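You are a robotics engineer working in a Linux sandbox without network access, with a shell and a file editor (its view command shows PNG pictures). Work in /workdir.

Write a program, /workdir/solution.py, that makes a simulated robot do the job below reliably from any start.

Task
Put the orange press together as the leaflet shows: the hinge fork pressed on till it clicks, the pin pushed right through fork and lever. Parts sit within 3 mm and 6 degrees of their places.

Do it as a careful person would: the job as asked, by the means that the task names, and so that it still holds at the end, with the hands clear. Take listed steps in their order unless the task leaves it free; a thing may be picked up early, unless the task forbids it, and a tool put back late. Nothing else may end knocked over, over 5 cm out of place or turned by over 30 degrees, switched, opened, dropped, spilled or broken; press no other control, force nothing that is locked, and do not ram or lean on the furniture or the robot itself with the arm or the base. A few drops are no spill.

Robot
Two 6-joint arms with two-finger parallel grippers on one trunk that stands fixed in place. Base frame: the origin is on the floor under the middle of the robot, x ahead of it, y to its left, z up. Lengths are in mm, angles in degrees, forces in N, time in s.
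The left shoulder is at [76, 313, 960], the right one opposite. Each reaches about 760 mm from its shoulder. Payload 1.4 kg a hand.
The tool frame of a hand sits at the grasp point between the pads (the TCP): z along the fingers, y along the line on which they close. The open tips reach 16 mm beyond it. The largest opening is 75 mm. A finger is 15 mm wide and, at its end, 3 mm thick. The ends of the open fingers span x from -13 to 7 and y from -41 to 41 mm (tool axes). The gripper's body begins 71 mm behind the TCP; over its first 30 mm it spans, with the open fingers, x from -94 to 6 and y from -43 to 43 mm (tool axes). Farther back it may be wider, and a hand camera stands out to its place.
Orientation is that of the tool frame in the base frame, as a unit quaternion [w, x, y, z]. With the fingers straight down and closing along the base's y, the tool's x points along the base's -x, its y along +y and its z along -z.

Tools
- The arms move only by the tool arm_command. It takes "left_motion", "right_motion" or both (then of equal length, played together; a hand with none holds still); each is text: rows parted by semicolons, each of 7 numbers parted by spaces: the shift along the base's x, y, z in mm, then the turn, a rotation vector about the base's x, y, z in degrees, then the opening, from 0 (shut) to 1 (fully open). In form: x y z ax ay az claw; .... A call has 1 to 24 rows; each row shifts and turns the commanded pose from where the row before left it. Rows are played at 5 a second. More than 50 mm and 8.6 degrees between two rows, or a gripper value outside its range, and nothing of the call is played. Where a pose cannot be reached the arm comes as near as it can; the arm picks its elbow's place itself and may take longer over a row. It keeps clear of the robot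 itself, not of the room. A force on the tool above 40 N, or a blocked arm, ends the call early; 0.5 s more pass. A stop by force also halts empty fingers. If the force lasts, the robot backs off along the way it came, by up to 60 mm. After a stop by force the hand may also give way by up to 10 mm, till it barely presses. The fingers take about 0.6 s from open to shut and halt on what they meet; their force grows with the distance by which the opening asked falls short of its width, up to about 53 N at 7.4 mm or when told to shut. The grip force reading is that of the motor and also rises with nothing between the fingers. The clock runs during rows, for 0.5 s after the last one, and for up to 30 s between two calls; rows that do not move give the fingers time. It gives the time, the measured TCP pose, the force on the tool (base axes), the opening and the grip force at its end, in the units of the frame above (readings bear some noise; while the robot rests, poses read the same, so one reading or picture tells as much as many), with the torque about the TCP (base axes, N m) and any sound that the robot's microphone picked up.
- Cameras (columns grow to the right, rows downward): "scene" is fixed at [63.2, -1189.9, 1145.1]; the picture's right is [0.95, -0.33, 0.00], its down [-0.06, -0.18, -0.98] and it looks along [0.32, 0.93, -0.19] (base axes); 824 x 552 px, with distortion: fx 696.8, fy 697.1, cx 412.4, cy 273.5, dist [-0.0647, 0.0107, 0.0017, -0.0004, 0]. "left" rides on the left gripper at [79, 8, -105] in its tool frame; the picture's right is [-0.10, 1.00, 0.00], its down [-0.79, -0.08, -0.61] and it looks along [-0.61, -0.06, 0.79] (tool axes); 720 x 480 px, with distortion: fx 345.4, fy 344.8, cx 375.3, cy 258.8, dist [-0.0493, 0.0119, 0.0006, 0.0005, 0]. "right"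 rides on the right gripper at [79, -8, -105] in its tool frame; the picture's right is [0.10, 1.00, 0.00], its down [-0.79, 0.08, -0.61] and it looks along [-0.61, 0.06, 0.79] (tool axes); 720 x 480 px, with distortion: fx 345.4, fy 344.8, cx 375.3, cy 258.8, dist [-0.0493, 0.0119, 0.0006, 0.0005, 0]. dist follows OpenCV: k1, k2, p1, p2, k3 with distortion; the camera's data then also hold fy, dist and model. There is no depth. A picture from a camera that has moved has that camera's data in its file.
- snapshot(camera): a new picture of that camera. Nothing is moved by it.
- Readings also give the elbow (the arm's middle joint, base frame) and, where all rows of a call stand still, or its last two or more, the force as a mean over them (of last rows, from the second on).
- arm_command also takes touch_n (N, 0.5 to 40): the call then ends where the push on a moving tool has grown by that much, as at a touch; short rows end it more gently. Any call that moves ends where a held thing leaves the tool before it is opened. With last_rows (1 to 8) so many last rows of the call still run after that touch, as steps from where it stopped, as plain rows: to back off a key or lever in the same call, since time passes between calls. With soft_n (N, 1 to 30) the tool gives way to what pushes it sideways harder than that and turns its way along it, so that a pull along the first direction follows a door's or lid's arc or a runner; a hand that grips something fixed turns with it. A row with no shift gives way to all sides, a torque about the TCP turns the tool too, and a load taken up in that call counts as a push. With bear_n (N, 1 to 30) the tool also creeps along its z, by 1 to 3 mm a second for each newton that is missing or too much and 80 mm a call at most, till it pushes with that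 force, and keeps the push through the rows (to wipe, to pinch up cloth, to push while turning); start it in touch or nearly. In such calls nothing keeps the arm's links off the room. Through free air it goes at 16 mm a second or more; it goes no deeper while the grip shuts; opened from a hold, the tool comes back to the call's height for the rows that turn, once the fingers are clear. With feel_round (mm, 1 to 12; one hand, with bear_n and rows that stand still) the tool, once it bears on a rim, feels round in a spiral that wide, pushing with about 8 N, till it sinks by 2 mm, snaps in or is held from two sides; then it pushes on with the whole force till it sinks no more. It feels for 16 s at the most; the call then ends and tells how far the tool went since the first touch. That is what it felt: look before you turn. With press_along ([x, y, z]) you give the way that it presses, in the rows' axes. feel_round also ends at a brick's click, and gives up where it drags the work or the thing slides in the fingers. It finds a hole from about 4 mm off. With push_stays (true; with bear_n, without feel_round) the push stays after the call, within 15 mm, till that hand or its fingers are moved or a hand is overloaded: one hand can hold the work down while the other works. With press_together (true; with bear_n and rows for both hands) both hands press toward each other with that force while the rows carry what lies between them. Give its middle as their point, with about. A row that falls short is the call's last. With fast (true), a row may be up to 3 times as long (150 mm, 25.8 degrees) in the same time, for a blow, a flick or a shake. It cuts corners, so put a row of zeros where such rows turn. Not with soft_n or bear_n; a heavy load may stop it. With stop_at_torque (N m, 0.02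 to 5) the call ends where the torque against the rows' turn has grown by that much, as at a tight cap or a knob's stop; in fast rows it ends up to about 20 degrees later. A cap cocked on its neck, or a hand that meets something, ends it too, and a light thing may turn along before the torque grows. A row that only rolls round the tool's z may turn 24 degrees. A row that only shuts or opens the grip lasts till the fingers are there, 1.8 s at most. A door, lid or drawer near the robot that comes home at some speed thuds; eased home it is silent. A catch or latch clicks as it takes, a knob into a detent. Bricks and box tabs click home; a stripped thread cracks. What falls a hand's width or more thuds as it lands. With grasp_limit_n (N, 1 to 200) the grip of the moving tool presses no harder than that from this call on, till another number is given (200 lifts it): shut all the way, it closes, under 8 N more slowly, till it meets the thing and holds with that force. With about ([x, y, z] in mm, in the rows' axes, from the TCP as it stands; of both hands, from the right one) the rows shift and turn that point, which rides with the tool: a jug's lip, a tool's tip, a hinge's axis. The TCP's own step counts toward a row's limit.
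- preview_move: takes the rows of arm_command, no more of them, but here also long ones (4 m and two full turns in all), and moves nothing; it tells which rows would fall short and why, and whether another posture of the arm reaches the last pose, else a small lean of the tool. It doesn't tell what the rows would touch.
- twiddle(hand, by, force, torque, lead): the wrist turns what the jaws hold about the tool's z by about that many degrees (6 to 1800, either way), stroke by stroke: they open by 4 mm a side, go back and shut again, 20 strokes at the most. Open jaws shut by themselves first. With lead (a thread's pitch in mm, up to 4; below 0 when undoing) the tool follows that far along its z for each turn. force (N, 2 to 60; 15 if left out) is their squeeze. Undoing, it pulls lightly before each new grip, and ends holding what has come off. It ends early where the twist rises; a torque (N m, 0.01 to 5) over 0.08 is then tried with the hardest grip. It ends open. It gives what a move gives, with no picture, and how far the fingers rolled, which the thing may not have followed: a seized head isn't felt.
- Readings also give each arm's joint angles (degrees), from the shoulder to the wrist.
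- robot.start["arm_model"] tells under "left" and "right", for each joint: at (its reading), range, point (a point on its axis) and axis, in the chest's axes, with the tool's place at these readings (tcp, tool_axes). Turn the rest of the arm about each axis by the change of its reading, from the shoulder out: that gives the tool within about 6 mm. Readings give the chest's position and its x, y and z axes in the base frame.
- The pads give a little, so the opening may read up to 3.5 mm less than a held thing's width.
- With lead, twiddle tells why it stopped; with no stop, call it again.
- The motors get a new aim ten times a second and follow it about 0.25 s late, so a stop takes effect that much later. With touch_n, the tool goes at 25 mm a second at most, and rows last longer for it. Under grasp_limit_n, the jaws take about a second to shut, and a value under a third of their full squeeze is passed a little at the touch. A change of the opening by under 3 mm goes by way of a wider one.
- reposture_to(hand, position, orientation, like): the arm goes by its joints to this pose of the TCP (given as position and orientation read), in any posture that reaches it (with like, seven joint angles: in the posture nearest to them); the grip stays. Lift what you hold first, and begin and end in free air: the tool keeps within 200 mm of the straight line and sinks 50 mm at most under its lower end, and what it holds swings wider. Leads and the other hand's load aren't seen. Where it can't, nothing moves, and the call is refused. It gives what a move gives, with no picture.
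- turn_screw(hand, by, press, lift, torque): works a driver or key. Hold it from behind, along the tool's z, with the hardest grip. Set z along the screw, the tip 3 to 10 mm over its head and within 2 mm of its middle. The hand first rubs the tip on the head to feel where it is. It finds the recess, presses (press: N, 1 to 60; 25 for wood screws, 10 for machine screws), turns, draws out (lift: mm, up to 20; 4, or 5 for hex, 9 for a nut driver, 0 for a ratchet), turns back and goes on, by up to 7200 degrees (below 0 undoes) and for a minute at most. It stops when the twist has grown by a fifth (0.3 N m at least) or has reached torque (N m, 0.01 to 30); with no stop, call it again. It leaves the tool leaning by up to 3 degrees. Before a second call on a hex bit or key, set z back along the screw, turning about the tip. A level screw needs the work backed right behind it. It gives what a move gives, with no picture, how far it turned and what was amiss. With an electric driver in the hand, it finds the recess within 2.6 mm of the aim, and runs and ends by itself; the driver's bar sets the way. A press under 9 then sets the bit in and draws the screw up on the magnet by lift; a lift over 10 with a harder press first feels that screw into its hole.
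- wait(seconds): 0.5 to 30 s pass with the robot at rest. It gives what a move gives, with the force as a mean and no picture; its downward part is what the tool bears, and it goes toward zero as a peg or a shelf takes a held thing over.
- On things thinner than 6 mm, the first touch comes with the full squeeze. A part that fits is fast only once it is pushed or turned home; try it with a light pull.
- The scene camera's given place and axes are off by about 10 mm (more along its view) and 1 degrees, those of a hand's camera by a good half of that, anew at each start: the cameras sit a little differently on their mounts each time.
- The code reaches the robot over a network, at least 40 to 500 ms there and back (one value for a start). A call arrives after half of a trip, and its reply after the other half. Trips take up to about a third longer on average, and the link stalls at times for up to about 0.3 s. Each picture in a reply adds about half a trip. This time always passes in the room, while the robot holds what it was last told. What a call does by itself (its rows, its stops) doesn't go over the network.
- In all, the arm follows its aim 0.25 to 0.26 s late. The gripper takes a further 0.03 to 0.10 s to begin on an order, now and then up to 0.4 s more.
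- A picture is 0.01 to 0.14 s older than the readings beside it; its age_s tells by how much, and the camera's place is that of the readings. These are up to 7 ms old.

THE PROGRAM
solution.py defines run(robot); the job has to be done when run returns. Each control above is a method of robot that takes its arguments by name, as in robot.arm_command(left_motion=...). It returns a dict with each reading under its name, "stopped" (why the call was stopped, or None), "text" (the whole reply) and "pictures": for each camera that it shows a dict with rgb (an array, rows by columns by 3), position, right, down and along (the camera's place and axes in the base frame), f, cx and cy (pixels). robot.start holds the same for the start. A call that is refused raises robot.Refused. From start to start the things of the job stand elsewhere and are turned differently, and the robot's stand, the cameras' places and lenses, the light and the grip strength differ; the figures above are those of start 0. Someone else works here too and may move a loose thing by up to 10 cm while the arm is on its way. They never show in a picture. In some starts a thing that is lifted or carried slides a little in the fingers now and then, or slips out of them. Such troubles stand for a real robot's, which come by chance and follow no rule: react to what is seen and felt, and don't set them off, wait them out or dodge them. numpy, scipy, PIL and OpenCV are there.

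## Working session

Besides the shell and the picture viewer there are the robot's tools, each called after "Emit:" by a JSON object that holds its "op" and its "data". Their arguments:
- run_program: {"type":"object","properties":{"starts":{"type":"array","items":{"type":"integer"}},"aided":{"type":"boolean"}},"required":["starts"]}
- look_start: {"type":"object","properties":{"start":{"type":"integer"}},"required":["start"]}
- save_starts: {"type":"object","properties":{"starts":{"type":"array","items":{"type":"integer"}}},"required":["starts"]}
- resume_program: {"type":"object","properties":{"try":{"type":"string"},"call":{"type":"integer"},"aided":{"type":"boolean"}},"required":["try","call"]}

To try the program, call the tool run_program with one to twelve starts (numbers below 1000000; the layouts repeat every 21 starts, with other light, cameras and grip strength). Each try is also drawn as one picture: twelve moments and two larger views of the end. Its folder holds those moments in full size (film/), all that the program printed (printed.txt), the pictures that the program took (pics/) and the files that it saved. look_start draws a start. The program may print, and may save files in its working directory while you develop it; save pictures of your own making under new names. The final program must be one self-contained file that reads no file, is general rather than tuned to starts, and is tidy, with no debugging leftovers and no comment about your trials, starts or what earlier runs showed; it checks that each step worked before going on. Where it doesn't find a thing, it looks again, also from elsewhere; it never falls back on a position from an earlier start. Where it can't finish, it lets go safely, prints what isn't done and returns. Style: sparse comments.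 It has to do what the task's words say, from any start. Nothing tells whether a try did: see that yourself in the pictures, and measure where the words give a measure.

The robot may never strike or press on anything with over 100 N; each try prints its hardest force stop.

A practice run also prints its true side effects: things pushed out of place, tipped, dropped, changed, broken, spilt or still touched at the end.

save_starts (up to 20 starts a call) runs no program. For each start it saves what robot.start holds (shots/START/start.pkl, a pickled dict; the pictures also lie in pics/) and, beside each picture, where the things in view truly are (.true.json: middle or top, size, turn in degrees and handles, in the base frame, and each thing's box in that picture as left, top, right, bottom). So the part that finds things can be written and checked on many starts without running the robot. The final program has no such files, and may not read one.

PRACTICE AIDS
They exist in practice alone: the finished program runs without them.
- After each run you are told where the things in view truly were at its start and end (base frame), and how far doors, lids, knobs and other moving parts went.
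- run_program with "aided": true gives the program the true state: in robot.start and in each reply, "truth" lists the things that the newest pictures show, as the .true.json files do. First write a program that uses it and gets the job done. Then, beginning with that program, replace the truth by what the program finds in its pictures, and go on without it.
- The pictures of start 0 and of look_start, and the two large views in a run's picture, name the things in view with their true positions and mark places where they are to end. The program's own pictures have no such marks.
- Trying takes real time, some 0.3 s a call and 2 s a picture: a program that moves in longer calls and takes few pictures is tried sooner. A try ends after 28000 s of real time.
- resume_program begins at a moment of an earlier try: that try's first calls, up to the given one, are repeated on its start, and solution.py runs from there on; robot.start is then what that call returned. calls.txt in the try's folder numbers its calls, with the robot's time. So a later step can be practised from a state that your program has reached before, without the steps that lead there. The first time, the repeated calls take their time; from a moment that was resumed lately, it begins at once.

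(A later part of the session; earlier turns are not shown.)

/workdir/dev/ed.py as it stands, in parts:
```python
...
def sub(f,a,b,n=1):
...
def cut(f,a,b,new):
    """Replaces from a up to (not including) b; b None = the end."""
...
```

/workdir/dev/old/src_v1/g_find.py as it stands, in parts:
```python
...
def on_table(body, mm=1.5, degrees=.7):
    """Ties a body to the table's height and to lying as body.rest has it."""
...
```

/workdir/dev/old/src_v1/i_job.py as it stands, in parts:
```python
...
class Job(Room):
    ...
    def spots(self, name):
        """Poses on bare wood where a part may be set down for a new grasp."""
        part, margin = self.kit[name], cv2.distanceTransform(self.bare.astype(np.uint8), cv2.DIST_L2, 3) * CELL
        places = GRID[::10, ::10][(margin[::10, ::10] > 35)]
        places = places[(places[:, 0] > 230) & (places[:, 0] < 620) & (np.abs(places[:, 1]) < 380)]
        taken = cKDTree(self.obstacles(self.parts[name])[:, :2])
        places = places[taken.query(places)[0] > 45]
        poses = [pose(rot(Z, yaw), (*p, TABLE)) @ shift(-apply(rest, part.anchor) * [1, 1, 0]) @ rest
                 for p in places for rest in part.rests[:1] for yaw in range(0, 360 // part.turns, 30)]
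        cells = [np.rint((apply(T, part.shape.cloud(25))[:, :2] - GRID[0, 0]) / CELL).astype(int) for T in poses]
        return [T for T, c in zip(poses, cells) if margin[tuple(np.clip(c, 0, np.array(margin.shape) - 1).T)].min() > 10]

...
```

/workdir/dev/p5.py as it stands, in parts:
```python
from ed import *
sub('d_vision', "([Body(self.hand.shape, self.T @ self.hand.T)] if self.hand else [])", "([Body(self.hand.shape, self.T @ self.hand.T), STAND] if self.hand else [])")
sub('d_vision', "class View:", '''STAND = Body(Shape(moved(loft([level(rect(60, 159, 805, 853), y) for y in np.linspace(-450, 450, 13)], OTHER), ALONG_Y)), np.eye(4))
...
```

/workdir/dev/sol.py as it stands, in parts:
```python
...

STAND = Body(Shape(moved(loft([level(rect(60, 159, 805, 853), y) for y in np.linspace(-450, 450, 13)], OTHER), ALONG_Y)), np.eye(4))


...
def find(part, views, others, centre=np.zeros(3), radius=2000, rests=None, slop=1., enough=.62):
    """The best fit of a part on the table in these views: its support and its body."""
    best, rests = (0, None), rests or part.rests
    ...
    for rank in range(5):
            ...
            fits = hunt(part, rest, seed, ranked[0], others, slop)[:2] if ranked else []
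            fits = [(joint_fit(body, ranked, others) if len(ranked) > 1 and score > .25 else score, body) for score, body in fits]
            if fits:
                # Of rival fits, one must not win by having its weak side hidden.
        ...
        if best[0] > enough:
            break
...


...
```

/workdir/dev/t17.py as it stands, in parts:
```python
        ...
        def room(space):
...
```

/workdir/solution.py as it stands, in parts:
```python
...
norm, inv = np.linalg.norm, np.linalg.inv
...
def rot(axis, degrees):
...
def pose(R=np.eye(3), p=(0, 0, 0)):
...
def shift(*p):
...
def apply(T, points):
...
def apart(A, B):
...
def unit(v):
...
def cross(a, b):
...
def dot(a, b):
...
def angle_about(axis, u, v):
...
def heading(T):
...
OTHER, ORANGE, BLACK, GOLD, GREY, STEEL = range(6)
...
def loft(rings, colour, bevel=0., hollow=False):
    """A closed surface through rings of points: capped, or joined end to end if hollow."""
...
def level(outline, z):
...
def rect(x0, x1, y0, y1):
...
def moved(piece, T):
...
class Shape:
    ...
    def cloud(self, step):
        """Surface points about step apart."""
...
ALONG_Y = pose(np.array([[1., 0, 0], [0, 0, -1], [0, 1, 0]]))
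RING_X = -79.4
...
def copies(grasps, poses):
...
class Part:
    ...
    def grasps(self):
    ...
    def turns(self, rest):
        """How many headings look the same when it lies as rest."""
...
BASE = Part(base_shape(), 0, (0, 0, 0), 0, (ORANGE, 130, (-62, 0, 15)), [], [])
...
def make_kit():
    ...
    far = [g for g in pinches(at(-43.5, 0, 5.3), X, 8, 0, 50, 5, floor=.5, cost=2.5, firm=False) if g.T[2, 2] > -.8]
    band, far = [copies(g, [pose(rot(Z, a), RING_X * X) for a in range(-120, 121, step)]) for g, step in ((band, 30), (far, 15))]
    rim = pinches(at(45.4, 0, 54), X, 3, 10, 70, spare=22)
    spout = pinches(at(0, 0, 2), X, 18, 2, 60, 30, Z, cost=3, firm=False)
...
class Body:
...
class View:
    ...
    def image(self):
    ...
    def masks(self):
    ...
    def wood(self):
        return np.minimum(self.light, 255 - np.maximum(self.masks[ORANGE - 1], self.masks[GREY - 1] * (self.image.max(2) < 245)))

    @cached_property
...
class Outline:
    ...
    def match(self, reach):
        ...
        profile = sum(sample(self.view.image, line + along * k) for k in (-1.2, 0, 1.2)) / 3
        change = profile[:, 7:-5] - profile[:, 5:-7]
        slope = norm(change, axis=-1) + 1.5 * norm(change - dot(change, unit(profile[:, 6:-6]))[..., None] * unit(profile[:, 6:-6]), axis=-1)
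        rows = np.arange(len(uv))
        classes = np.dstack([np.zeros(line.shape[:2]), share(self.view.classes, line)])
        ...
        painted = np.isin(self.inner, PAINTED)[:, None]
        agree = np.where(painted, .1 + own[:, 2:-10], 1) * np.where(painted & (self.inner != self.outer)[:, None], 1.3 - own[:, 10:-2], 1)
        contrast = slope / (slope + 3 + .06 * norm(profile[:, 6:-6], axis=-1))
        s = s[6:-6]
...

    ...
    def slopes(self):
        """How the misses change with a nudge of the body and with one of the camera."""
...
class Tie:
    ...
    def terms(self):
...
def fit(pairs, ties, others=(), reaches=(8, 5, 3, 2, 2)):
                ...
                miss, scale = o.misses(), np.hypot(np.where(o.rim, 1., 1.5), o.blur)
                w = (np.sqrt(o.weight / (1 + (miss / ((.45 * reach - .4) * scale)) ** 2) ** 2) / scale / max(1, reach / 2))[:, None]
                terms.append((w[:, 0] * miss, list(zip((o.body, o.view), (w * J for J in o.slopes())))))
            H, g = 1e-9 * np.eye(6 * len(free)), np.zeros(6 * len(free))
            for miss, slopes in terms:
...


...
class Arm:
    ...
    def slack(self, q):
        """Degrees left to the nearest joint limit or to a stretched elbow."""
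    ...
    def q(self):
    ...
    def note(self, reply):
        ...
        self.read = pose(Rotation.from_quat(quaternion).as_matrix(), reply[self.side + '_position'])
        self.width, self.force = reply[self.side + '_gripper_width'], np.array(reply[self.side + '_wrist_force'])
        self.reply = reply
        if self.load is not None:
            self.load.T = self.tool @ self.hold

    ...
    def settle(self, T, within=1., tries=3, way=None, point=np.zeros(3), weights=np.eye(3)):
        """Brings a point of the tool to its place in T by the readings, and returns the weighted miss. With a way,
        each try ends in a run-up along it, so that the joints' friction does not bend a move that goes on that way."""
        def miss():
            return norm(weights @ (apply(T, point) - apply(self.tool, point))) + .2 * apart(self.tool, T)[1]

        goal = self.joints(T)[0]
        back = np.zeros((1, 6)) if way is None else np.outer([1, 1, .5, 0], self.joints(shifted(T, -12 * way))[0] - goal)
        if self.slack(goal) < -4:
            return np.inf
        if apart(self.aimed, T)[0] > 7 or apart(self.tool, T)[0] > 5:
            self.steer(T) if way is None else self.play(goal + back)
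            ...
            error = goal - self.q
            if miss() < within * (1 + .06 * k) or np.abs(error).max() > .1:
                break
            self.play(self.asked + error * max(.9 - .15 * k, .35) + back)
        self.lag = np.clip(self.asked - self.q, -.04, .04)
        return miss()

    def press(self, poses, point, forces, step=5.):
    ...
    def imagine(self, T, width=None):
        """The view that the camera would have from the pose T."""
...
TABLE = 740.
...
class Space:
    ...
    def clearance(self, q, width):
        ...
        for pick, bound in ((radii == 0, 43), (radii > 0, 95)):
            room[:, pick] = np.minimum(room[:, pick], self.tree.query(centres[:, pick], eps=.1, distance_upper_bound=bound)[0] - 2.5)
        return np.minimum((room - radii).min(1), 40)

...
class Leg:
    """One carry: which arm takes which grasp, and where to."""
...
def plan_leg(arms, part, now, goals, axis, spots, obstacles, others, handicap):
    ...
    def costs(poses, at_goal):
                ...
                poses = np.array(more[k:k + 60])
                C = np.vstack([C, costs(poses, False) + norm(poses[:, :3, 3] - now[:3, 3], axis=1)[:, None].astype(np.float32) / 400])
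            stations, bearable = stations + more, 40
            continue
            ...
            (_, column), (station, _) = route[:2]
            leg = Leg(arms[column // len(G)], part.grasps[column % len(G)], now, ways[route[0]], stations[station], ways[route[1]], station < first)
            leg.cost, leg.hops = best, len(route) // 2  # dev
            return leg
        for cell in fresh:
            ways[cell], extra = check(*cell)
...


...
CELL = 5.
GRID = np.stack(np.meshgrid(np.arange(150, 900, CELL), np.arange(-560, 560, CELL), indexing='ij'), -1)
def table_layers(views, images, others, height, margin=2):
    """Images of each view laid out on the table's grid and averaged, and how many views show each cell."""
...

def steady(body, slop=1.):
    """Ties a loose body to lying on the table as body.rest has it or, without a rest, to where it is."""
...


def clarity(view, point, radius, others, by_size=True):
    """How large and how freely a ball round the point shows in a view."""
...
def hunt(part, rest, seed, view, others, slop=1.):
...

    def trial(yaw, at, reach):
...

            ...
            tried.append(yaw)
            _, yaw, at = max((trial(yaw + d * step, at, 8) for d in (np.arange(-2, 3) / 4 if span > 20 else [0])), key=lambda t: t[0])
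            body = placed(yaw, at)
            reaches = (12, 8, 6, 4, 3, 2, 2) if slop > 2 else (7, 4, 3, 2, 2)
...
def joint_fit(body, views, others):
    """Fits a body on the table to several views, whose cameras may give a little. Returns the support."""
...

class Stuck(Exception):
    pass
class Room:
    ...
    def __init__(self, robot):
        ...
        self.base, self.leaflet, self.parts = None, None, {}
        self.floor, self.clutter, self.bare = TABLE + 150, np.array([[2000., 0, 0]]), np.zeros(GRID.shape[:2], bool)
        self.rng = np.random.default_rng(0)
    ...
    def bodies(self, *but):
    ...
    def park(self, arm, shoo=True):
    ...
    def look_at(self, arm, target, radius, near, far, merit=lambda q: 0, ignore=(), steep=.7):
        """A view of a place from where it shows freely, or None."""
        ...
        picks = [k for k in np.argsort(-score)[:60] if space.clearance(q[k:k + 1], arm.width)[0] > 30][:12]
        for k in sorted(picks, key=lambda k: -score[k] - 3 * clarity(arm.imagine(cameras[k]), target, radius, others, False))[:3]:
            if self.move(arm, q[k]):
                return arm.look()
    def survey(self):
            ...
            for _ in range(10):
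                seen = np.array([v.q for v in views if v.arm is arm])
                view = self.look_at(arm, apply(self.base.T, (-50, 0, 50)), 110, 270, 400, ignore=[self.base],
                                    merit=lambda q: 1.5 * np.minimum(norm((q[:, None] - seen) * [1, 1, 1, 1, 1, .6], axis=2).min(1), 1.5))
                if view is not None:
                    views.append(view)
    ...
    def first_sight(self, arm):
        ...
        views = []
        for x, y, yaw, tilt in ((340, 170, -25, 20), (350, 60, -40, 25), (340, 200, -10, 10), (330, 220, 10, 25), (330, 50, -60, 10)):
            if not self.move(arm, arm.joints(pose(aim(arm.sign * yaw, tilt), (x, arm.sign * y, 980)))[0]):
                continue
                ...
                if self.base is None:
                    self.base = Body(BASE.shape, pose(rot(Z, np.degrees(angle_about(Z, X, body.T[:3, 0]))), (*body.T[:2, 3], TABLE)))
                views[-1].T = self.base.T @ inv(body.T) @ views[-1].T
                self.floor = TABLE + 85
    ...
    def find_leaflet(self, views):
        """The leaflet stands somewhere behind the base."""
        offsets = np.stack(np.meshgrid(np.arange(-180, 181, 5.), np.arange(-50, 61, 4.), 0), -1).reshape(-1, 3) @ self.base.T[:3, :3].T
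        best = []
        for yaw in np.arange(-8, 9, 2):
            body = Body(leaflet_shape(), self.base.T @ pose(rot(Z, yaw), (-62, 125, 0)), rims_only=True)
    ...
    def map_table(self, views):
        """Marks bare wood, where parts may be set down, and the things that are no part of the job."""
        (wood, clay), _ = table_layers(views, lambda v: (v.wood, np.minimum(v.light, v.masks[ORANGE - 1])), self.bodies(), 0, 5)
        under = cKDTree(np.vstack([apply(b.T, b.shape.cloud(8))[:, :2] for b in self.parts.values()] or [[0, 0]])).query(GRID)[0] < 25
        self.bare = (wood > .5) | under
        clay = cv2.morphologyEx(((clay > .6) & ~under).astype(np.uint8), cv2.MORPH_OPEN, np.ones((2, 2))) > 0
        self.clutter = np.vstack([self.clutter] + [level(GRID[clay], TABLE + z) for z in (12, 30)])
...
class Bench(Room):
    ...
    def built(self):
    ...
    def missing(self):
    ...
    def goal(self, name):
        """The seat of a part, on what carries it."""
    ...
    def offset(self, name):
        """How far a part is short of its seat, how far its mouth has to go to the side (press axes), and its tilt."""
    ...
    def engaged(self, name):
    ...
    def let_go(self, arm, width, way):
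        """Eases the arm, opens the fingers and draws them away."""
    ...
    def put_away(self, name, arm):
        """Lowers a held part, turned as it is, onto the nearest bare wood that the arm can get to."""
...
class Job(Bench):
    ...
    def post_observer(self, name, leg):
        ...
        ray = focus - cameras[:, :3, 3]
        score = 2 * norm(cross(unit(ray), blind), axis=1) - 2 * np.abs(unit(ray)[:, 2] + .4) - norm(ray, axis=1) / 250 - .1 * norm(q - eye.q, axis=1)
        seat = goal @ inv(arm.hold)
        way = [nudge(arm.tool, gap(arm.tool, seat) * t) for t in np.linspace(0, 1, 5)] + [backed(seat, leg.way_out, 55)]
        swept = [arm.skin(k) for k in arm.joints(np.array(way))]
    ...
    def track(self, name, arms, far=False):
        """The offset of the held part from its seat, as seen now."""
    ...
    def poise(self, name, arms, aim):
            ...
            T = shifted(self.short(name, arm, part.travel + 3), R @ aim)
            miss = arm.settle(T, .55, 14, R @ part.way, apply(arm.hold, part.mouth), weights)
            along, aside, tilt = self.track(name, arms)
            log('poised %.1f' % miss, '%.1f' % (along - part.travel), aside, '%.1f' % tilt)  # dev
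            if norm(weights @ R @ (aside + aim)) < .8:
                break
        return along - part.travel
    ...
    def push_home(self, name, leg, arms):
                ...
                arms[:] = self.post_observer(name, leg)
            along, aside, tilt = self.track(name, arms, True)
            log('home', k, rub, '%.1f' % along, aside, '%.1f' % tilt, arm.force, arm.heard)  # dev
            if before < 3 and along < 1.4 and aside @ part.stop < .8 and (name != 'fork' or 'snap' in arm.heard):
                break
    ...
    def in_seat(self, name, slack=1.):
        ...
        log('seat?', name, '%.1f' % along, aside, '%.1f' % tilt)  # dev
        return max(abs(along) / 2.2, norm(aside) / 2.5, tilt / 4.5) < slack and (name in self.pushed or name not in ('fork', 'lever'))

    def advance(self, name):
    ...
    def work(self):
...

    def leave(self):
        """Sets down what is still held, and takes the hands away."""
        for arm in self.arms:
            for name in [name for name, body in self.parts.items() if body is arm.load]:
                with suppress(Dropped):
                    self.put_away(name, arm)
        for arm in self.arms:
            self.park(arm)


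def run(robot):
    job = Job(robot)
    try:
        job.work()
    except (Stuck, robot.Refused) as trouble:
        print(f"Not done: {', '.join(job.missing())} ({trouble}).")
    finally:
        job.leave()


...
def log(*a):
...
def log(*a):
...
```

```bash
cd /workdir/dev && cat src/i_parts.py; cat ed.py dbg.py wrap.py
```

```text
# ---------------------------------------------------------------- loose parts

CARRIERS = {'funnel': 'ring', 'strainer': 'funnel', 'lever': 'fork', 'pin': 'fork'}


class Bench(Room):
    """Finding, taking and setting down the parts."""

    def __init__(self, robot):
        super().__init__(robot)
        self.seated, self.failures, self.balked, self.last_seen = [], [], [], {}

    def built(self):
        return [self.base] + [self.parts[name] for name in self.seated]

    def missing(self):
        return [name for name in self.kit if name not in self.seated]

    def axis(self, name):
        return self.goal(name)[:3, :3] @ self.kit[name].way

    def goal(self, name):
        """The seat of a part, on what carries it."""
        below = CARRIERS.get(name)
        if below is None:
            return self.base.T @ self.kit[name].seat
        carrier = self.parts[below].T
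        if below == 'funnel':
            carrier = pose(self.base.T[:3, :3], carrier[:3, 3] + 55 * (carrier[:3, 2] - Z))
        return carrier @ inv(self.kit[below].seat) @ self.kit[name].seat

    def offset(self, name):
        """How far a part is short of its seat, how far its mouth has to go to the side (press axes), and its tilt."""
        part, goal, T = self.kit[name], self.goal(name), self.parts[name].T
        T = T @ part.twin(T, goal)
        d = part.mouth - apply(inv(goal) @ T, part.mouth)
        turn = np.degrees(logr(goal[:3, :3].T @ T[:3, :3]))
        return d @ part.way, d - part.way * (d @ part.way), norm(turn - part.spin * (turn @ part.spin))

    def engaged(self, name):
        part, (along, aside, tilt) = self.kit[name], self.offset(name)
        return -4 < along < part.travel - 3.5 and norm(part.tight @ aside) < 3.5 and norm(aside) < 12 and tilt < 9

    def spots(self, name):
        """Poses on bare wood where a part may be set down for a new grasp: upright ones, then all others."""
        part, margin = self.kit[name], cv2.distanceTransform(self.bare.astype(np.uint8), cv2.DIST_L2, 3) * CELL
        taken = cKDTree(self.obstacles(self.parts[name])[:, :2])
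        leaning = [resting(part.shape, rot(Z, a) @ [.85, 0, .5]) for a in (0, 90, 180, 270) if name in ('ring', 'strainer')]
        for rests, stride in ((part.rests[:1], 10), (part.rests[1:] + leaning, 20)):
            places = GRID[::stride, ::stride][margin[::stride, ::stride] > 35]
            places = places[(places[:, 0] > 230) & (places[:, 0] < 620) & (np.abs(places[:, 1]) < 380)]
            poses = [pose(rot(Z, yaw), (*p, TABLE)) @ shift(-apply(rest, part.anchor) * [1, 1, 0]) @ rest
                     for p in places[taken.query(places)[0] > 45] for rest in rests for yaw in range(0, 360 // part.turns(rest), 30)]
            cells = [np.rint((apply(T, part.shape.cloud(25))[:, :2] - GRID[0, 0]) / CELL).astype(int) for T in poses]
            yield [T for T, c in zip(poses, cells) if margin[tuple(np.clip(c, 0, np.array(margin.shape) - 1).T)].min() > 10]

    def handicap(self, name, arm):
        """Costs for the grasps that are like ones that have failed."""
        G = np.array([g.entry for g in self.kit[name].grasps])
        near = [norm((G - T)[:, :3] / [.6, .6, .6, 25], axis=(1, 2)) for who, what, T in self.failures if (who, what) == (arm, name)]
        return sum(2.5 * np.exp(-d ** 2) for d in near)

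    def lose(self, name):
        if name in self.parts:
            self.last_seen[name] = self.parts.pop(name).T

    def balk(self, name, why):
        """Has a part looked for anew, unless that has not helped several times."""
        self.lose(name)
        self.balked.append(name)
        if self.balked.count(name) > 3:
            raise Stuck(f'the {name} {why}')

    def respot(self, name, view):
        """Refits a loose part in a new view, unless it is hidden, searching round its last place if it is not there."""
        part, body = self.kit[name], self.parts[name]
        others, fresh = self.bodies(body), Body(body.shape, body.T, body.rest)
        middle = apply(body.T, body.shape.middle)
        if body.rest is None:
            self.align(view)
        outline = Outline(view, fresh, others, step=5, most=120)
        if len(outline.P) < 12:
            return True
        pixels, _ = slide([outline], 8 if body.rest is None else 24)
        fresh.T = shifted(fresh.T, view.T[:3, :2] @ (pixels / view.f * np.median(outline.place()[0][:, 2])))
        outlines, _ = fit([(view, fresh)], [steady(fresh, .3 if body.rest is None else 1.3)], others, (9, 6, 4, 3, 2, 2))
        score = support(outlines, min(len(outline.P), 40))
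        log('respot', name, '%.2f' % score, gap(body.T, fresh.T) * DEG); shot('respot', outlines)  # dev
        if score < .6:
            searched = find(part, [view], others, middle, 160)
            score, fresh = searched if searched[0] > score + .08 * (score > .5) else (score, fresh)
            log('  search', '%.2f' % score, gap(body.T, fresh.T) * DEG)  # dev
        if score > .5:
            twin = part.twin(fresh.T, body.T)
            body.T, body.rest = fresh.T @ twin, None if fresh.rest is None else fresh.rest @ twin
            return True
        self.lose(name)

    def align(self, view):
        """Corrects an arm by its view of the press, if that shows enough of it, or finds that the press has moved."""
        def registered():
            view.T = start
            return support(register(view, built, 20, others, mm=2.5, degrees=.7)[0]) > .5

        others, built, start = self.bodies(), self.built(), view.T
        points, poses = sum(len(Outline(view, b, others).P) for b in built), [b.T for b in built]
        if points > 60 and registered():
            return view.arm.trust(view)
        view.T = start
        score, base = find(BASE, [view], self.bodies(*built), self.base.T[:3, 3], 250) if points > 150 else (0, None)
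        if score > .5 and (apart(base.T, self.base.T)[0] > 8 or apart(base.T, self.base.T)[1] > 4):
            for body in built:
                body.T = pose(rot(Z, heading(base.T)), (*base.T[:2, 3], TABLE)) @ inv(poses[0]) @ body.T
            log('PRESS MOVED?', score, gap(poses[0], self.base.T) * DEG)  # dev
            if registered():
                return view.arm.trust(view)
            for body, T in zip(built, poses):
                body.T, view.T = T, start

    def seek_on_press(self, name):
        """Looks for a part where it was last seen and on the way to its seat."""
        part, best = self.kit[name], (.55, None)
        views = [self.look_at(arm, apply(self.goal(name), part.shape.middle), 60, 200, 330, ignore=self.built()) for arm in self.arms]
        views, others = [v for v in views if v is not None], self.bodies()
        for view in views:
            self.align(view)
        bodies = [Body(part.shape, shifted(self.goal(name), -self.axis(name) * d), None) for d in np.arange(0, part.travel, 4)]
        ratings = [sum(slide([Outline(v, b, others, step=5, most=120)], 4)[1] for v in views) for b in bodies]
        trials = [bodies[k] for k in {0, *np.argsort(ratings)[-3:]}] + [Body(part.shape, self.last_seen[name], None)]
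        starts = [self.goal(name), shifted(self.goal(name), 10 * Z), self.last_seen[name]] * 2
        roamed = (roam(Body(part.shape, T, None), views, others, 7, 4, seed) for seed, T in enumerate(starts) if best[0] < .7)
        for body in chain(trials, roamed) if views else ():
            outlines, _ = fit([(v, body) for v in views], [steady(body, .5)], others, (8, 5, 3, 2, 2))
            best = max(best, (support(outlines), body), key=lambda t: t[0])
            log('on press', name, '%.2f' % support(outlines), gap(self.goal(name), body.T) * DEG); shot('press', outlines)  # dev
        return best[1], views

    def seek(self, name):
        """Looks for a part from above, near its last place first and then all over the bench."""
        part, body, views = self.kit[name], None, []
        places = [(x, y, TABLE) for x in (380, 600) for y in (-250, 0, 250)]
        self.floor = TABLE + 85
        if name in self.last_seen:
            middle = np.r_[apply(self.last_seen[name], part.shape.middle)[:2], TABLE]
            if norm(middle - apply(self.base.T, (-40, 0, 0))) < 110:
                body, views = self.seek_on_press(name)
            places = [middle] * 3 + sorted(places, key=lambda p: norm(p - middle))
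        for place in np.array(places if body is None else []):
            known = np.array([v.T[:3, 3] for v in views[-2:]] + [np.zeros(3)])
            for arm in sorted(self.arms, key=lambda a: -a.sign * place[1]):
                fresh = lambda q: np.minimum(norm((arm.tools(q) @ arm.mount)[:, None, :3, 3] - known, axis=2).min(1), 150) / 100
                view = self.look_at(arm, place, 110, 260, 380, fresh)
                if view is not None:
                    views = views[-2:] + [view]
                    break
            score, body = find(part, views, self.bodies(), place, 330) if views else (0, None)
            log('seek', name, '%.2f' % score, body and (apply(body.T, body.shape.middle), body.T[2, :3]))  # dev
            mark('seek_' + name, (self, views, place))  # dev
            if score > (.75 if len(views) == 1 else .55) - .03 * self.balked.count(name):
                break
            body = None
        self.floor = TABLE
        if body is None:
            return self.balk(name, 'was not found')
        self.parts[name] = body

    def take(self, name, leg):
        """Grips a part. False if it was not where the plan had it, or was missed."""
        arm, grasp, body = leg.arm, leg.grasp, self.parts[name]
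        above = backed(leg.origin @ grasp.entry, leg.way_in, 55)
        arm.opening = grasp.open
        if not self.move(arm, arm.joints(above)[0]):
            self.failures.append((arm, name, grasp.entry))
            return False
        for looks in range(4):
            found = self.respot(name, arm.look())
            wanted = body.T @ grasp.entry
            if not found or apart(leg.origin @ grasp.entry, wanted)[0] > 18 or apart(leg.origin, body.T)[1] > 10:
                self.failures += [(arm, name, grasp.entry)] * (looks > 0 or not found)
                arm.steer(above)
                return False
            miss = gap(np.eye(4), inv(wanted) @ arm.tool)
            log('take miss', miss * DEG)  # dev
            if looks == 3 or norm(miss / [2.5, 1.5, 2, .05, .08, .05]) < 1.2:
                break
            if norm(miss[:3]) > 25:
                arm.steer(backed(wanted, leg.way_in, 30), rest=0)
            arm.settle(wanted)
        hold = inv(arm.tool) @ body.T
        arm.grip(0, 4)
        log('gripped', arm.width, arm.reply[arm.side + '_grip_force'])  # dev
        if abs(arm.width + 1 - grasp.width) > 4.5 or arm.width < .5:
            arm.grip(grasp.open, 3)
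            arm.steer(above)
            self.failures.append((arm, name, grasp.entry))
            self.lose(name)
            return False
        slip = gap(np.eye(4), hold @ grasp.entry) * [1, 0, 1, 0, 1, 0]
        arm.load, arm.hold, arm.pinch = body, nudge(np.eye(4), slip) @ inv(grasp.T), arm.width
        arm.weight = self.kit[name].weight
        return True

    def feel(self, arm):
        """Finds how a part sits in the hand. False if that cannot be seen."""
        view, body, others, best = arm.look(), arm.load, self.built(), (.4, None)
        if len(Outline(view, body, others).P) < 15:
            return True
        for turns in ([0], np.arange(-60, 61, 5)):
            trials = []
            for turn in turns:
                body.T = arm.tool @ pose(rot(Y, turn), 6 * Z) @ shift(-6 * Z) @ arm.hold
                pixels, rating = slide([Outline(view, body, others, step=5, most=120)], 10 if len(turns) == 1 else 30)
                depth = apply(inv(view.T), arm.tool[:3, 3])[2]
                trials.append((rating, shifted(body.T, view.T[:3, :2] @ (pixels / view.f * depth))))
            for _, body.T in sorted(trials, key=lambda t: -t[0])[:3]:
                outlines, _ = fit([(view, body)], [self.in_hand(view, 1 if len(turns) == 1 else 4)], others, (9, 6, 4, 3, 2, 2))
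                best = max(best, (support(outlines), body.T), key=lambda t: t[0])
                log('feel %.2f' % support(outlines), gap(np.eye(4), inv(arm.tool) @ body.T @ inv(arm.hold)) * DEG); shot('feel', outlines)  # dev
            if best[0] > .6:
                break
        if best[1] is not None:
            arm.hold = inv(arm.tool) @ best[1]
        body.T = arm.tool @ arm.hold
        if best[0] < .6:
            arm.play([])
        return best[1] is not None

    def in_hand(self, view, slop=1.):
        arm, mm, degrees = view.arm, np.array([2.5 * slop, .7, 2.5 * slop]), np.array([2, 5 * slop, 2])
        return Tie(arm.load, mm, degrees, view, np.eye(4), inv(arm.hold), inv(arm.mount))

    def carry(self, arm, T):
        """Takes the held part to the pose T. False if there is no way or its hold is unclear."""
        return any(self.move(arm, arm.joints(T @ inv(arm.hold))[0]) for _ in range(2)) and self.feel(arm)

    def let_go(self, arm, width, way):
        """Eases the arm, opens the fingers and draws them away."""
        arm.weight = 0
        arm.steer(arm.tool)
        arm.load = None
        arm.grip(width, 3)
        arm.steer(backed(arm.tool, way, 55), 8)

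    def put_back(self, name, leg):
        arm, T = leg.arm, leg.origin @ leg.grasp.entry
        self.failures.append((arm, name, leg.grasp.entry))
        log('put back')  # dev
        if self.parts[name].rest is not None and self.move(arm, arm.joints(backed(T, leg.way_in, 55))[0]):
            arm.steer(T, 5, touch_n=8)
            self.let_go(arm, leg.grasp.open, leg.way_in)
        else:
            self.put_away(name, arm)
        self.lose(name)

    def put_away(self, name, arm):
        """Lowers a held part, turned as it is, onto the nearest bare wood that the arm can get to."""
        body = self.parts[name]
        points = apply(body.T, body.shape.cloud(12))
        middle, low = points.mean(0), min(points[:, 2].min(), arm.tool[2, 3] - 18)
        margin = cv2.distanceTransform(self.bare.astype(np.uint8), cv2.DIST_L2, 3) * CELL
        places = GRID[::6, ::6][margin[::6, ::6] > 50]
        room = np.minimum(cKDTree(self.obstacles(body)[:, :2]).query(places)[0] - body.shape.radius, 50)
        for p in places[np.argsort(norm(places - middle[:2], axis=1) - 8 * room)]:
            T = shifted(arm.tool, np.r_[p - middle[:2], TABLE - low])
            q = arm.joints(np.array([shifted(T, 45 * Z), T]))
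            if arm.slack(q).min() > 0 and self.space(arm).clearance(q[:1], 75)[0] > 15 and self.move(arm, q[0]):
                arm.steer(T, 5, touch_n=8)
                break
        self.let_go(arm, arm.width + 24, 0)

    def set_down(self, name, leg):
        arm, body = leg.arm, self.parts[name]
        if not self.carry(arm, backed(leg.target @ inv(arm.hold), leg.way_out, 40) @ arm.hold):
            return False
        wanted = leg.target @ inv(arm.hold)
        arm.settle(shifted(wanted, 5 * Z), 1.5, 2)
        arm.steer(shifted(wanted, -4 * Z), 2.5)
        log('set down', gap(wanted, arm.tool) * DEG)  # dev
        self.let_go(arm, leg.grasp.open, leg.way_out)
        body.T, body.rest = leg.target, shifted(leg.target, -np.r_[leg.target[:2, 3], TABLE])
        self.respot(name, arm.look())
        return True
def _p(f): return '/workdir/dev/src/'+f+('' if f.endswith('.py') else '.py')
def sub(f,a,b,n=1):
    s=open(_p(f)).read(); assert s.count(a)==n,(f,a,s.count(a)); open(_p(f),'w').write(s.replace(a,b))
def cut(f,a,b,new):
    """Replaces from a up to (not including) b; b None = the end."""
    s=open(_p(f)).read(); assert s.count(a)==1,(f,a,s.count(a)); i=s.index(a); j=len(s) if b is None else s.index(b,i+1)
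    open(_p(f),'w').write(s[:i]+new+s[j:])
import pickle, glob, json, time, sys
np.set_printoptions(precision=2, suppress=True, linewidth=170)
def picT(p):
    U, _, Vt = np.linalg.svd(np.c_[p['right'], p['down'], p['along']])
    return pose(U @ Vt, p['position'])
def draw(view, outlines, zoom=3, size=None, pad=15, flip=True, text='', focus=None):
    uv = np.vstack([o.place()[1] for o in outlines if focus is None or o.body is focus] + [np.zeros((0, 2))])
    if not len(uv): return np.zeros((size or 100, size or 100, 3), np.uint8)
    c = (uv.min(0) + uv.max(0)) / 2; half = (uv.max(0) - uv.min(0)).max() / 2 + pad
    if size: zoom = size / 2 / half
    n = size or int(2 * half * zoom)
    sg = -1 if flip else 1
    A = np.array([[sg * zoom, 0, n / 2 - sg * zoom * c[0]], [0, sg * zoom, n / 2 - sg * zoom * c[1]]])
    im = cv2.warpAffine(np.ascontiguousarray(view.rgb[..., ::-1]), A, (n, n), flags=cv2.INTER_CUBIC)
    for o in outlines:
        p = o.place()[1] @ A[:, :2].T + A[:, 2]
        w = o.weight * np.exp(-(o.misses() / 1.5) ** 2) if hasattr(o, 'weight') else np.ones(len(p))
        for q, k in zip(p, w):
            cv2.circle(im, tuple(np.rint(q * 16).astype(int)), 14, (0, 255, 0) if k > .3 else (255, 0, 255), -1, cv2.LINE_AA, 4)
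    cv2.putText(im, text, (4, 16), 0, .5, (255, 0, 0), 2)
    return im
def sheet(ims, cols, fn='/tmp/a.png'):
    ims = list(ims)
    while len(ims) % cols: ims.append(ims[0] * 0)
    cv2.imwrite(fn, np.vstack([np.hstack(ims[i:i + cols]) for i in range(0, len(ims), cols)]))
import os, functools
STOP_AFTER = None
RESUME = None
PIC_DIR = None
COUNT = {'calls': 0, 'pics': 0, 'marks': 0}
def _view_state(v):
    d = {k: x for k, x in v.__dict__.items() if k not in ('rgb', 'image', 'classes', 'masks', 'ridges', 'light', 'wood')}
    d['picture'] = {**d['picture'], 'rgb': np.zeros((v.size[1], v.size[0], 0), np.uint8)}
    return d
def _view_getattr(v, k):
    if k != 'rgb': raise AttributeError(k)
    d, n = v.__dict__['source']
    d = d or PIC_DIR
    files = sorted((f for f in glob.glob(d + '/pics/*.png') if not os.path.basename(f).startswith('000')), key=lambda f: int(os.path.basename(f).split('_')[0]))
    v.rgb = cv2.imread(files[n])[..., ::-1].copy()
    return v.rgb
View.__getstate__ = _view_state
View.__getattr__ = _view_getattr
_look = Arm.look
def _look2(self):
    v = _look(self); v.source = (None, COUNT['pics']); COUNT['pics'] += 1
    return v
Arm.look = _look2
class Tap:
    def __init__(s, robot): s._r = robot; s.start = robot.start; s.Refused = robot.Refused; s.t = 0
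    def __getattr__(s, k):
        if k.startswith('__'): raise AttributeError(k)
        def call(**kw):
            r = getattr(s._r, k)(**kw); COUNT['calls'] += 1
            s.t = r.get('time_s', s.t)
            CALLS.append((k, kw, {a: b for a, b in r.items() if a != 'pictures'}))
            return r
        return call
    def __reduce__(s): return (type(None), ())
CALLS = []
FITS = []
class _P(pickle.Pickler):
    def persistent_id(s, o):
        if isinstance(o, Tap): return 'robot'
        if isinstance(o, type) and o.__module__ == Arm.__module__: return 'class:' + o.__name__
        if isinstance(o, dict) and 'pictures' in o and o['pictures']: return 'reply'
class _U(pickle.Unpickler):
    robot = None
    def persistent_load(s, k):
        return s.robot if k == 'robot' else {} if k == 'reply' else globals()[k[6:]]
def mark(tag, obj):
    os.makedirs('marks', exist_ok=True)
    with open('marks/%03d_%s_c%d.pkl' % (COUNT['marks'], tag, COUNT['calls']), 'wb') as f: _P(f).dump(obj)
    COUNT['marks'] += 1
def unmark(fn, robot=None):
    global PIC_DIR
    PIC_DIR = os.path.dirname(os.path.dirname(fn))
    u = _U(open(fn, 'rb')); u.robot = robot
    return u.load()
def log(*a):
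    with open('log.txt', 'a') as f: print('[%d %.0fs]' % (COUNT['calls'], next((c[2]['time_s'] for c in CALLS[::-1] if 'time_s' in c[2]), 0)), *a, file=f)
def finish():
    pickle.dump(CALLS, open('calls.pkl', 'wb')); pickle.dump(FITS, open('fits.pkl', 'wb'))
DEG = np.array([1, 1, 1, 57.3, 57.3, 57.3])
LIVE = False
np.set_printoptions(precision=1, suppress=True, linewidth=200, legacy='1.25')
def shot(tag, outlines, focus=None):
    if not LIVE: return
    os.makedirs('shots', exist_ok=True)
    names = {id(p.shape): n for n, p in JOB.kit.items()}
    FITS.append((COUNT['calls'], tag, [dict(name=names.get(id(o.body.shape), 'base'), T=o.body.T, rest=o.body.rest, cam=o.view.T, source=o.view.source[1], white=o.view.white,
        picture={**o.view.picture, 'rgb': None}, support=o.support(), **{k: getattr(o, k) for k in 'edge t rim P out inner outer blur'.split()}) for o in outlines]))
    ims = []
    for v in {id(o.view): o.view for o in outlines}.values():
        mine = [o for o in outlines if o.view is v]
        ims.append(draw(v, mine, size=400, pad=20 if focus is None else 45, text='%d %s' % (COUNT['calls'], tag), focus=focus))
    cv2.imwrite('shots/%03d_%s.jpg' % (COUNT['calls'], tag), np.hstack(ims))
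_mark, _log = mark, log
def mark(tag, obj):
    if LIVE: _mark(tag, obj)
def log(*a):
    _log(*a) if LIVE else print(*a)
def dev_run(robot):
    global LIVE, JOB
    LIVE = True
    cv2.setNumThreads(1)
    robot = Tap(robot); t = time.process_time()
    if RESUME:
        def off(f):
            j = unmark(f)
            return sum(norm(a.read[:3, 3] - robot.start[a.side + '_position']) for a in j.arms) + norm(j.arms[0].drawn_mount[:3, 3] * 0)
        f = min([RESUME] if isinstance(RESUME, str) else RESUME, key=off)
        print('resume', f, off(f))
        job = unmark(f, robot)
        COUNT['calls'] = int(f.split('_c')[-1][:-4])
        COUNT['pics'] = len(robot.start.get('pictures') or ())
        job.kit = make_kit()
        for n, b in job.parts.items(): b.shape = job.kit[n].shape; b.rest = getattr(b, 'rest', job.kit[n].rests[0])
        job.base.shape = BASE.shape
        job.failures = []
        for a in job.arms: a.__dict__.setdefault('weight', 0); a.__dict__.setdefault('adrift', False)
    else:
        job = Job(robot)
    JOB = job
    try:
        job.work()
        print('done')
    except Stuck as e:
        print('STUCK', e)
    finally:
        mark('end', job); finish(); job.leave(); finish(); print('cpu %.0f' % (time.process_time() - t), 'missing', job.missing())
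run = dev_run
```

```bash
cd /workdir/dev && mkdir -p old && cp -r src old/src_v6 && cat > p8.py <<'EOF'
from ed import *
sub('c_kit', """    band, far = [copies(g, [pose(rot(Z, a), RING_X * X) for a in range(-120, 121, step)]) for g, step in ((band, 30), (far, 15))]
""", """    round_ring = [pose(rot(Z, a), RING_X * X) for a in range(-120, 121, 15)]
    band, far = copies(band, round_ring[::2]), copies(far, round_ring)
""")
sub('d_vision', """STAND = Body(Shape(moved(loft([level(rect(60, 159, 805, 853), y) for y in np.linspace(-450, 450, 13)], OTHER), ALONG_Y)), np.eye(4))
""", """BEAM = loft([level(rect(60, 159, 805, 853), y) for y in np.linspace(-450, 450, 13)], OTHER)
STAND = Body(Shape(moved(BEAM, ALONG_Y)), np.eye(4))
""")
sub('d_vision', """        return np.minimum(self.light, 255 - np.maximum(self.masks[ORANGE - 1], self.masks[GREY - 1] * (self.image.max(2) < 245)))
""", """        grey = self.masks[GREY - 1] * (self.image.max(2) < 245)
        return np.minimum(self.light, 255 - np.maximum(self.masks[ORANGE - 1], grey))
""")
sub('d_vision', """        change = profile[:, 7:-5] - profile[:, 5:-7]
        slope = norm(change, axis=-1) + 1.5 * norm(change - dot(change, unit(profile[:, 6:-6]))[..., None] * unit(profile[:, 6:-6]), axis=-1)
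""", """        change, tint = profile[:, 7:-5] - profile[:, 5:-7], unit(profile[:, 6:-6])
        slope = norm(change, axis=-1) + 1.5 * norm(change - dot(change, tint)[..., None] * tint, axis=-1)
""")
sub('d_vision', """        agree = np.where(painted, .1 + own[:, 2:-10], 1) * np.where(painted & (self.inner != self.outer)[:, None], 1.3 - own[:, 10:-2], 1)
""", """        bounded = painted & (self.inner != self.outer)[:, None]
        agree = np.where(painted, .1 + own[:, 2:-10], 1) * np.where(bounded, 1.3 - own[:, 10:-2], 1)
""")
sub('d_vision', """                w = (np.sqrt(o.weight / (1 + (miss / ((.45 * reach - .4) * scale)) ** 2) ** 2) / scale / max(1, reach / 2))[:, None]
                terms.append((w[:, 0] * miss, list(zip((o.body, o.view), (w * J for J in o.slopes())))))
""", """                w = np.sqrt(o.weight) / (1 + (miss / ((.45 * reach - .4) * scale)) ** 2) / scale / max(1, reach / 2)
                terms.append((w * miss, list(zip((o.body, o.view), (w[:, None] * J for J in o.slopes())))))
""")
sub('f_plan', """            room[:, pick] = np.minimum(room[:, pick], self.tree.query(centres[:, pick], eps=.1, distance_upper_bound=bound)[0] - 2.5)
""", """            nearest = self.tree.query(centres[:, pick], eps=.1, distance_upper_bound=bound)[0]
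            room[:, pick] = np.minimum(room[:, pick], nearest - 2.5)
""")
sub('f_plan', """                C = np.vstack([C, costs(poses, False) + norm(poses[:, :3, 3] - now[:3, 3], axis=1)[:, None].astype(np.float32) / 400])
""", """                distance = norm(poses[:, :3, 3] - now[:3, 3], axis=1).astype(np.float32)
                C = np.vstack([C, costs(poses, False) + distance[:, None] / 400])
""")
sub('f_plan', """            leg = Leg(arms[column // len(G)], part.grasps[column % len(G)], now, ways[route[0]], stations[station], ways[route[1]], station < first)
            leg.cost, leg.hops = best, len(route) // 2  # dev
            return leg
""", """            arm, grasp = arms[column // len(G)], part.grasps[column % len(G)]
            Leg.cost, Leg.hops = best, len(route) // 2  # dev
            return Leg(arm, grasp, now, ways[route[0]], stations[station], ways[route[1]], station < first)
""")
sub('g_find', """            _, yaw, at = max((trial(yaw + d * step, at, 8) for d in (np.arange(-2, 3) / 4 if span > 20 else [0])), key=lambda t: t[0])
""", """            finer = yaw + step * np.arange(-2, 3) / 4 if span > 20 else [yaw]
            _, yaw, at = max((trial(turn, at, 8) for turn in finer), key=lambda t: t[0])
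""")
sub('g_find', """            fits = [(joint_fit(body, ranked, others) if len(ranked) > 1 and score > .25 else score, body) for score, body in fits]
""", """            if len(ranked) > 1:
                fits = [(joint_fit(body, ranked, others) if score > .25 else score, body) for score, body in fits]
""")
sub('h_room', """        for k in sorted(picks, key=lambda k: -score[k] - 3 * clarity(arm.imagine(cameras[k]), target, radius, others, False))[:3]:
""", """        score[picks] += [3 * clarity(arm.imagine(cameras[k]), target, radius, others, False) for k in picks]
        for k in sorted(picks, key=lambda k: -score[k])[:3]:
""")
sub('h_room', """                seen = np.array([v.q for v in views if v.arm is arm])
                view = self.look_at(arm, apply(self.base.T, (-50, 0, 50)), 110, 270, 400, ignore=[self.base],
                                    merit=lambda q: 1.5 * np.minimum(norm((q[:, None] - seen) * [1, 1, 1, 1, 1, .6], axis=2).min(1), 1.5))
""", """                seen = np.array([v.q for v in views if v.arm is arm])
                novelty = lambda q: 1.5 * np.minimum(norm((q[:, None] - seen) * [1, 1, 1, 1, 1, .6], axis=2).min(1), 1.5)
                view = self.look_at(arm, apply(self.base.T, (-50, 0, 50)), 110, 270, 400, novelty, [self.base])
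""")
sub('h_room', """        for x, y, yaw, tilt in ((340, 170, -25, 20), (350, 60, -40, 25), (340, 200, -10, 10), (330, 220, 10, 25), (330, 50, -60, 10)):
""", """        for x, y, yaw, tilt in LOOKOUTS:
""")
sub('h_room', """class Stuck(Exception):""", """# Hand poses high over the bench: x, distance to the arm's side, heading, lean.
LOOKOUTS = ((340, 170, -25, 20), (350, 60, -40, 25), (340, 200, -10, 10), (330, 220, 10, 25), (330, 50, -60, 10))


class Stuck(Exception):""")
sub('h_room', """                    self.base = Body(BASE.shape, pose(rot(Z, np.degrees(angle_about(Z, X, body.T[:3, 0]))), (*body.T[:2, 3], TABLE)))
""", """                    self.base = Body(BASE.shape, on_table(body.T))
""")
sub('g_find', """def steady(body, slop=1.):""", """def on_table(T):
    return pose(rot(Z, heading(T)), (*T[:2, 3], TABLE))


def steady(body, slop=1.):""")
sub('i_parts', "body.T = pose(rot(Z, heading(base.T)), (*base.T[:2, 3], TABLE)) @ inv(poses[0]) @ body.T", "body.T = on_table(base.T) @ inv(poses[0]) @ body.T")
sub('h_room', """        offsets = np.stack(np.meshgrid(np.arange(-180, 181, 5.), np.arange(-50, 61, 4.), 0), -1).reshape(-1, 3) @ self.base.T[:3, :3].T
        best = []
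""", """        offsets = np.stack(np.meshgrid(np.arange(-180, 181, 5.), np.arange(-50, 61, 4.), 0), -1).reshape(-1, 3)
        offsets, best = offsets @ self.base.T[:3, :3].T, []
""")
sub('h_room', """        (wood, clay), _ = table_layers(views, lambda v: (v.wood, np.minimum(v.light, v.masks[ORANGE - 1])), self.bodies(), 0, 5)
        under = cKDTree(np.vstack([apply(b.T, b.shape.cloud(8))[:, :2] for b in self.parts.values()] or [[0, 0]])).query(GRID)[0] < 25
""", """        images = lambda v: (v.wood, np.minimum(v.light, v.masks[ORANGE - 1]))
        (wood, clay), _ = table_layers(views, images, self.bodies(), 0, 5)
        prints = [apply(b.T, b.shape.cloud(8))[:, :2] for b in self.parts.values()]
        under = cKDTree(np.vstack(prints or [[0, 0]])).query(GRID)[0] < 25
""")
sub('h_room', """        self.bare = (wood > .5) | under
""", """        self.margin = cv2.distanceTransform(((wood > .5) | under).astype(np.uint8), cv2.DIST_L2, 3) * CELL
""")
sub('h_room', """Marks bare wood, where parts may be set down, and the things that are no part of the job.""", """Notes how much bare wood there is round each place, and the things that are no part of the job.""")
sub('h_room', "self.floor, self.clutter, self.bare = TABLE + 150, np.array([[2000., 0, 0]]), np.zeros(GRID.shape[:2], bool)", "self.floor, self.clutter, self.margin = TABLE + 150, np.array([[2000., 0, 0]]), np.zeros(GRID.shape[:2])")
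sub('i_parts', "part, margin = self.kit[name], cv2.distanceTransform(self.bare.astype(np.uint8), cv2.DIST_L2, 3) * CELL", "part, margin = self.kit[name], self.margin")
sub('i_parts', """        margin = cv2.distanceTransform(self.bare.astype(np.uint8), cv2.DIST_L2, 3) * CELL
        places = GRID[::6, ::6][margin[::6, ::6] > 50]
""", """        places = GRID[::6, ::6][self.margin[::6, ::6] > 50]
""")
sub('i_parts', """            poses = [pose(rot(Z, yaw), (*p, TABLE)) @ shift(-apply(rest, part.anchor) * [1, 1, 0]) @ rest
                     for p in places[taken.query(places)[0] > 45] for rest in rests for yaw in range(0, 360 // part.turns(rest), 30)]
""", """            places = places[taken.query(places)[0] > 45]
            poses = [pose(rot(Z, yaw), (*p, TABLE)) @ shift(-apply(rest, part.anchor) * [1, 1, 0]) @ rest
                     for p in places for rest in rests for yaw in range(0, 360 // part.turns(rest), 30)]
""")
sub('i_parts', """        near = [norm((G - T)[:, :3] / [.6, .6, .6, 25], axis=(1, 2)) for who, what, T in self.failures if (who, what) == (arm, name)]
        return sum(2.5 * np.exp(-d ** 2) for d in near)
""", """        failed = [T for who, what, T in self.failures if (who, what) == (arm, name)]
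        return sum(2.5 * np.exp(-norm((G - T)[:, :3] / [.6, .6, .6, 25], axis=(1, 2)) ** 2) for T in failed)
""")
sub('i_parts', """        part, best = self.kit[name], (.55, None)
        views = [self.look_at(arm, apply(self.goal(name), part.shape.middle), 60, 200, 330, ignore=self.built()) for arm in self.arms]
""", """        part, best = self.kit[name], (.55, None)
        middle = apply(self.goal(name), part.shape.middle)
        views = [self.look_at(arm, middle, 60, 200, 330, ignore=self.built()) for arm in self.arms]
""")
sub('j_job', """        score = 2 * norm(cross(unit(ray), blind), axis=1) - 2 * np.abs(unit(ray)[:, 2] + .4) - norm(ray, axis=1) / 250 - .1 * norm(q - eye.q, axis=1)
""", """        score = 2 * norm(cross(unit(ray), blind), axis=1) - 2 * np.abs(unit(ray)[:, 2] + .4)
        score -= norm(ray, axis=1) / 250 + .1 * norm(q - eye.q, axis=1)
""")
sub('j_job', """        return max(abs(along) / 2.2, norm(aside) / 2.5, tilt / 4.5) < slack and (name in self.pushed or name not in ('fork', 'lever'))
""", """        home = name in self.pushed or name not in ('fork', 'lever')
        return home and max(abs(along) / 2.2, norm(aside) / 2.5, tilt / 4.5) < slack
""")
# variables that only the logs used
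sub('j_job', """            miss = arm.settle(T, .55, 14, R @ part.way, apply(arm.hold, part.mouth), weights)
            along, aside, tilt = self.track(name, arms)
            log('poised %.1f' % miss, '%.1f' % (along - part.travel), aside, '%.1f' % tilt)  # dev
""", """            arm.settle(T, .55, 14, R @ part.way, apply(arm.hold, part.mouth), weights)
            along, aside, _ = self.track(name, arms)
            log('poised %.1f' % arm.miss, '%.1f' % (along - part.travel), aside, '%.1f' % _)  # dev
""")
sub('e_arm', '''        """Brings a point of the tool to its place in T by the readings, and returns the weighted miss. With a way,
        each try ends in a run-up along it, so that the joints' friction does not bend a move that goes on that way."""
        def miss():
            return norm(weights @ (apply(T, point) - apply(self.tool, point))) + .2 * apart(self.tool, T)[1]

        goal''', '''        """Brings a point of the tool to its place in T by the readings. With a way, each try ends in a run-up
        along it, so that the joints' friction does not bend a move that goes on that way."""
        self.miss = np.inf  # dev
        goal''')
sub('e_arm', """        if self.slack(goal) < -4:
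            return np.inf
""", """        if self.slack(goal) < -4:
            return
""")
sub('e_arm', """            if miss() < within * (1 + .06 * k) or np.abs(error).max() > .1:
""", """            miss = norm(weights @ (apply(T, point) - apply(self.tool, point))) + .2 * apart(self.tool, T)[1]
            self.miss = miss  # dev
            if miss < within * (1 + .06 * k) or np.abs(error).max() > .1:
""")
sub('e_arm', """        self.lag = np.clip(self.asked - self.q, -.04, .04)
        return miss()
""", """        self.lag = np.clip(self.asked - self.q, -.04, .04)
""")
sub('e_arm', """        self.width, self.force = reply[self.side + '_gripper_width'], np.array(reply[self.side + '_wrist_force'])
        self.reply = reply
""", """        self.width, self.reply = reply[self.side + '_gripper_width'], reply
        self.force = np.array(reply[self.side + '_wrist_force'])  # dev
""")
sub('j_job', """        along, aside, tilt = self.track(name, arms)
        log('entered', rub, '%.1f' % (along - part.travel), aside, '%.1f' % tilt, arm.force)  # dev
        return along < part.travel - 4
""", """        along = self.track(name, arms)[0]
        log('entered', rub, '%.1f' % (along - part.travel), self.offset(name)[1], '%.1f' % self.offset(name)[2], arm.force)  # dev
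        return along < part.travel - 4
""")
sub('j_job', """            along, aside, tilt = self.track(name, arms, True)
            log('home', k, rub, '%.1f' % along, aside, '%.1f' % tilt, arm.force, arm.heard)  # dev
""", """            along, aside, _ = self.track(name, arms, True)
            log('home', k, rub, '%.1f' % along, aside, '%.1f' % _, arm.force, arm.heard)  # dev
""")
cut('j_job', "    def leave(self):", None, '''    def leave(self):
        """Lets go of what is still held, on the press if it is well in and else on the table, and takes the hands away."""
        for arm in self.arms:
            for name in [name for name, body in self.parts.items() if body is arm.load]:
                with suppress(Dropped, arm.robot.Refused):
                    self.let_go(arm, arm.width + 14, 0) if self.engaged(name) else self.put_away(name, arm)
        for arm in self.arms:
            with suppress(Dropped, arm.robot.Refused):
                self.park(arm)


def run(robot):
    job = Job(robot)
    try:
        job.work()
    except Exception as trouble:
        print(f"Not done: {', '.join(job.missing())} ({trouble}).")
    job.leave()
''')
EOF
python p8.py && python build.py final && cp ../solution.py /tmp/final.py && awk 'length>128' /tmp/final.py; python -m pyflakes /tmp/final.py 2>&1 | head; grep -nE '\b(log|shot|mark|DEG)\b' /tmp/final.py; grep -n '#' /tmp/final.py; grep -ln "\.bare" *.py; python build.py dev
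```

```text
2038 lines
python3.13: No module named pyflakes
16:# ---------------------------------------------------------------- geometry
103:# ---------------------------------------------------------------- meshes
198:# ---------------------------------------------------------------- the kit and the hand
199:# Every part's frame has the axes of the finished press: x from ring to column, z up.
420:# ---------------------------------------------------------------- pictures
758:# ---------------------------------------------------------------- arms
767:    # Joint offsets, sag of four joints per metre of lever, shoulder shift, tool nudge.
1046:# ---------------------------------------------------------------- planning
1243:# ---------------------------------------------------------------- finding things on the table
1337:                # Of rival fits, one must not win by having its weak side hidden.
1356:# ---------------------------------------------------------------- the room
1358:# Hand poses high over the bench: x, distance to the arm's side, heading, lean.
1515:# ---------------------------------------------------------------- loose parts
1789:# ---------------------------------------------------------------- the job
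1887:            # The soft arm skids on what it misses, so it aims where the skid leads across the opening.
p8.py
tfind.py
tplan.py
2076 lines
```

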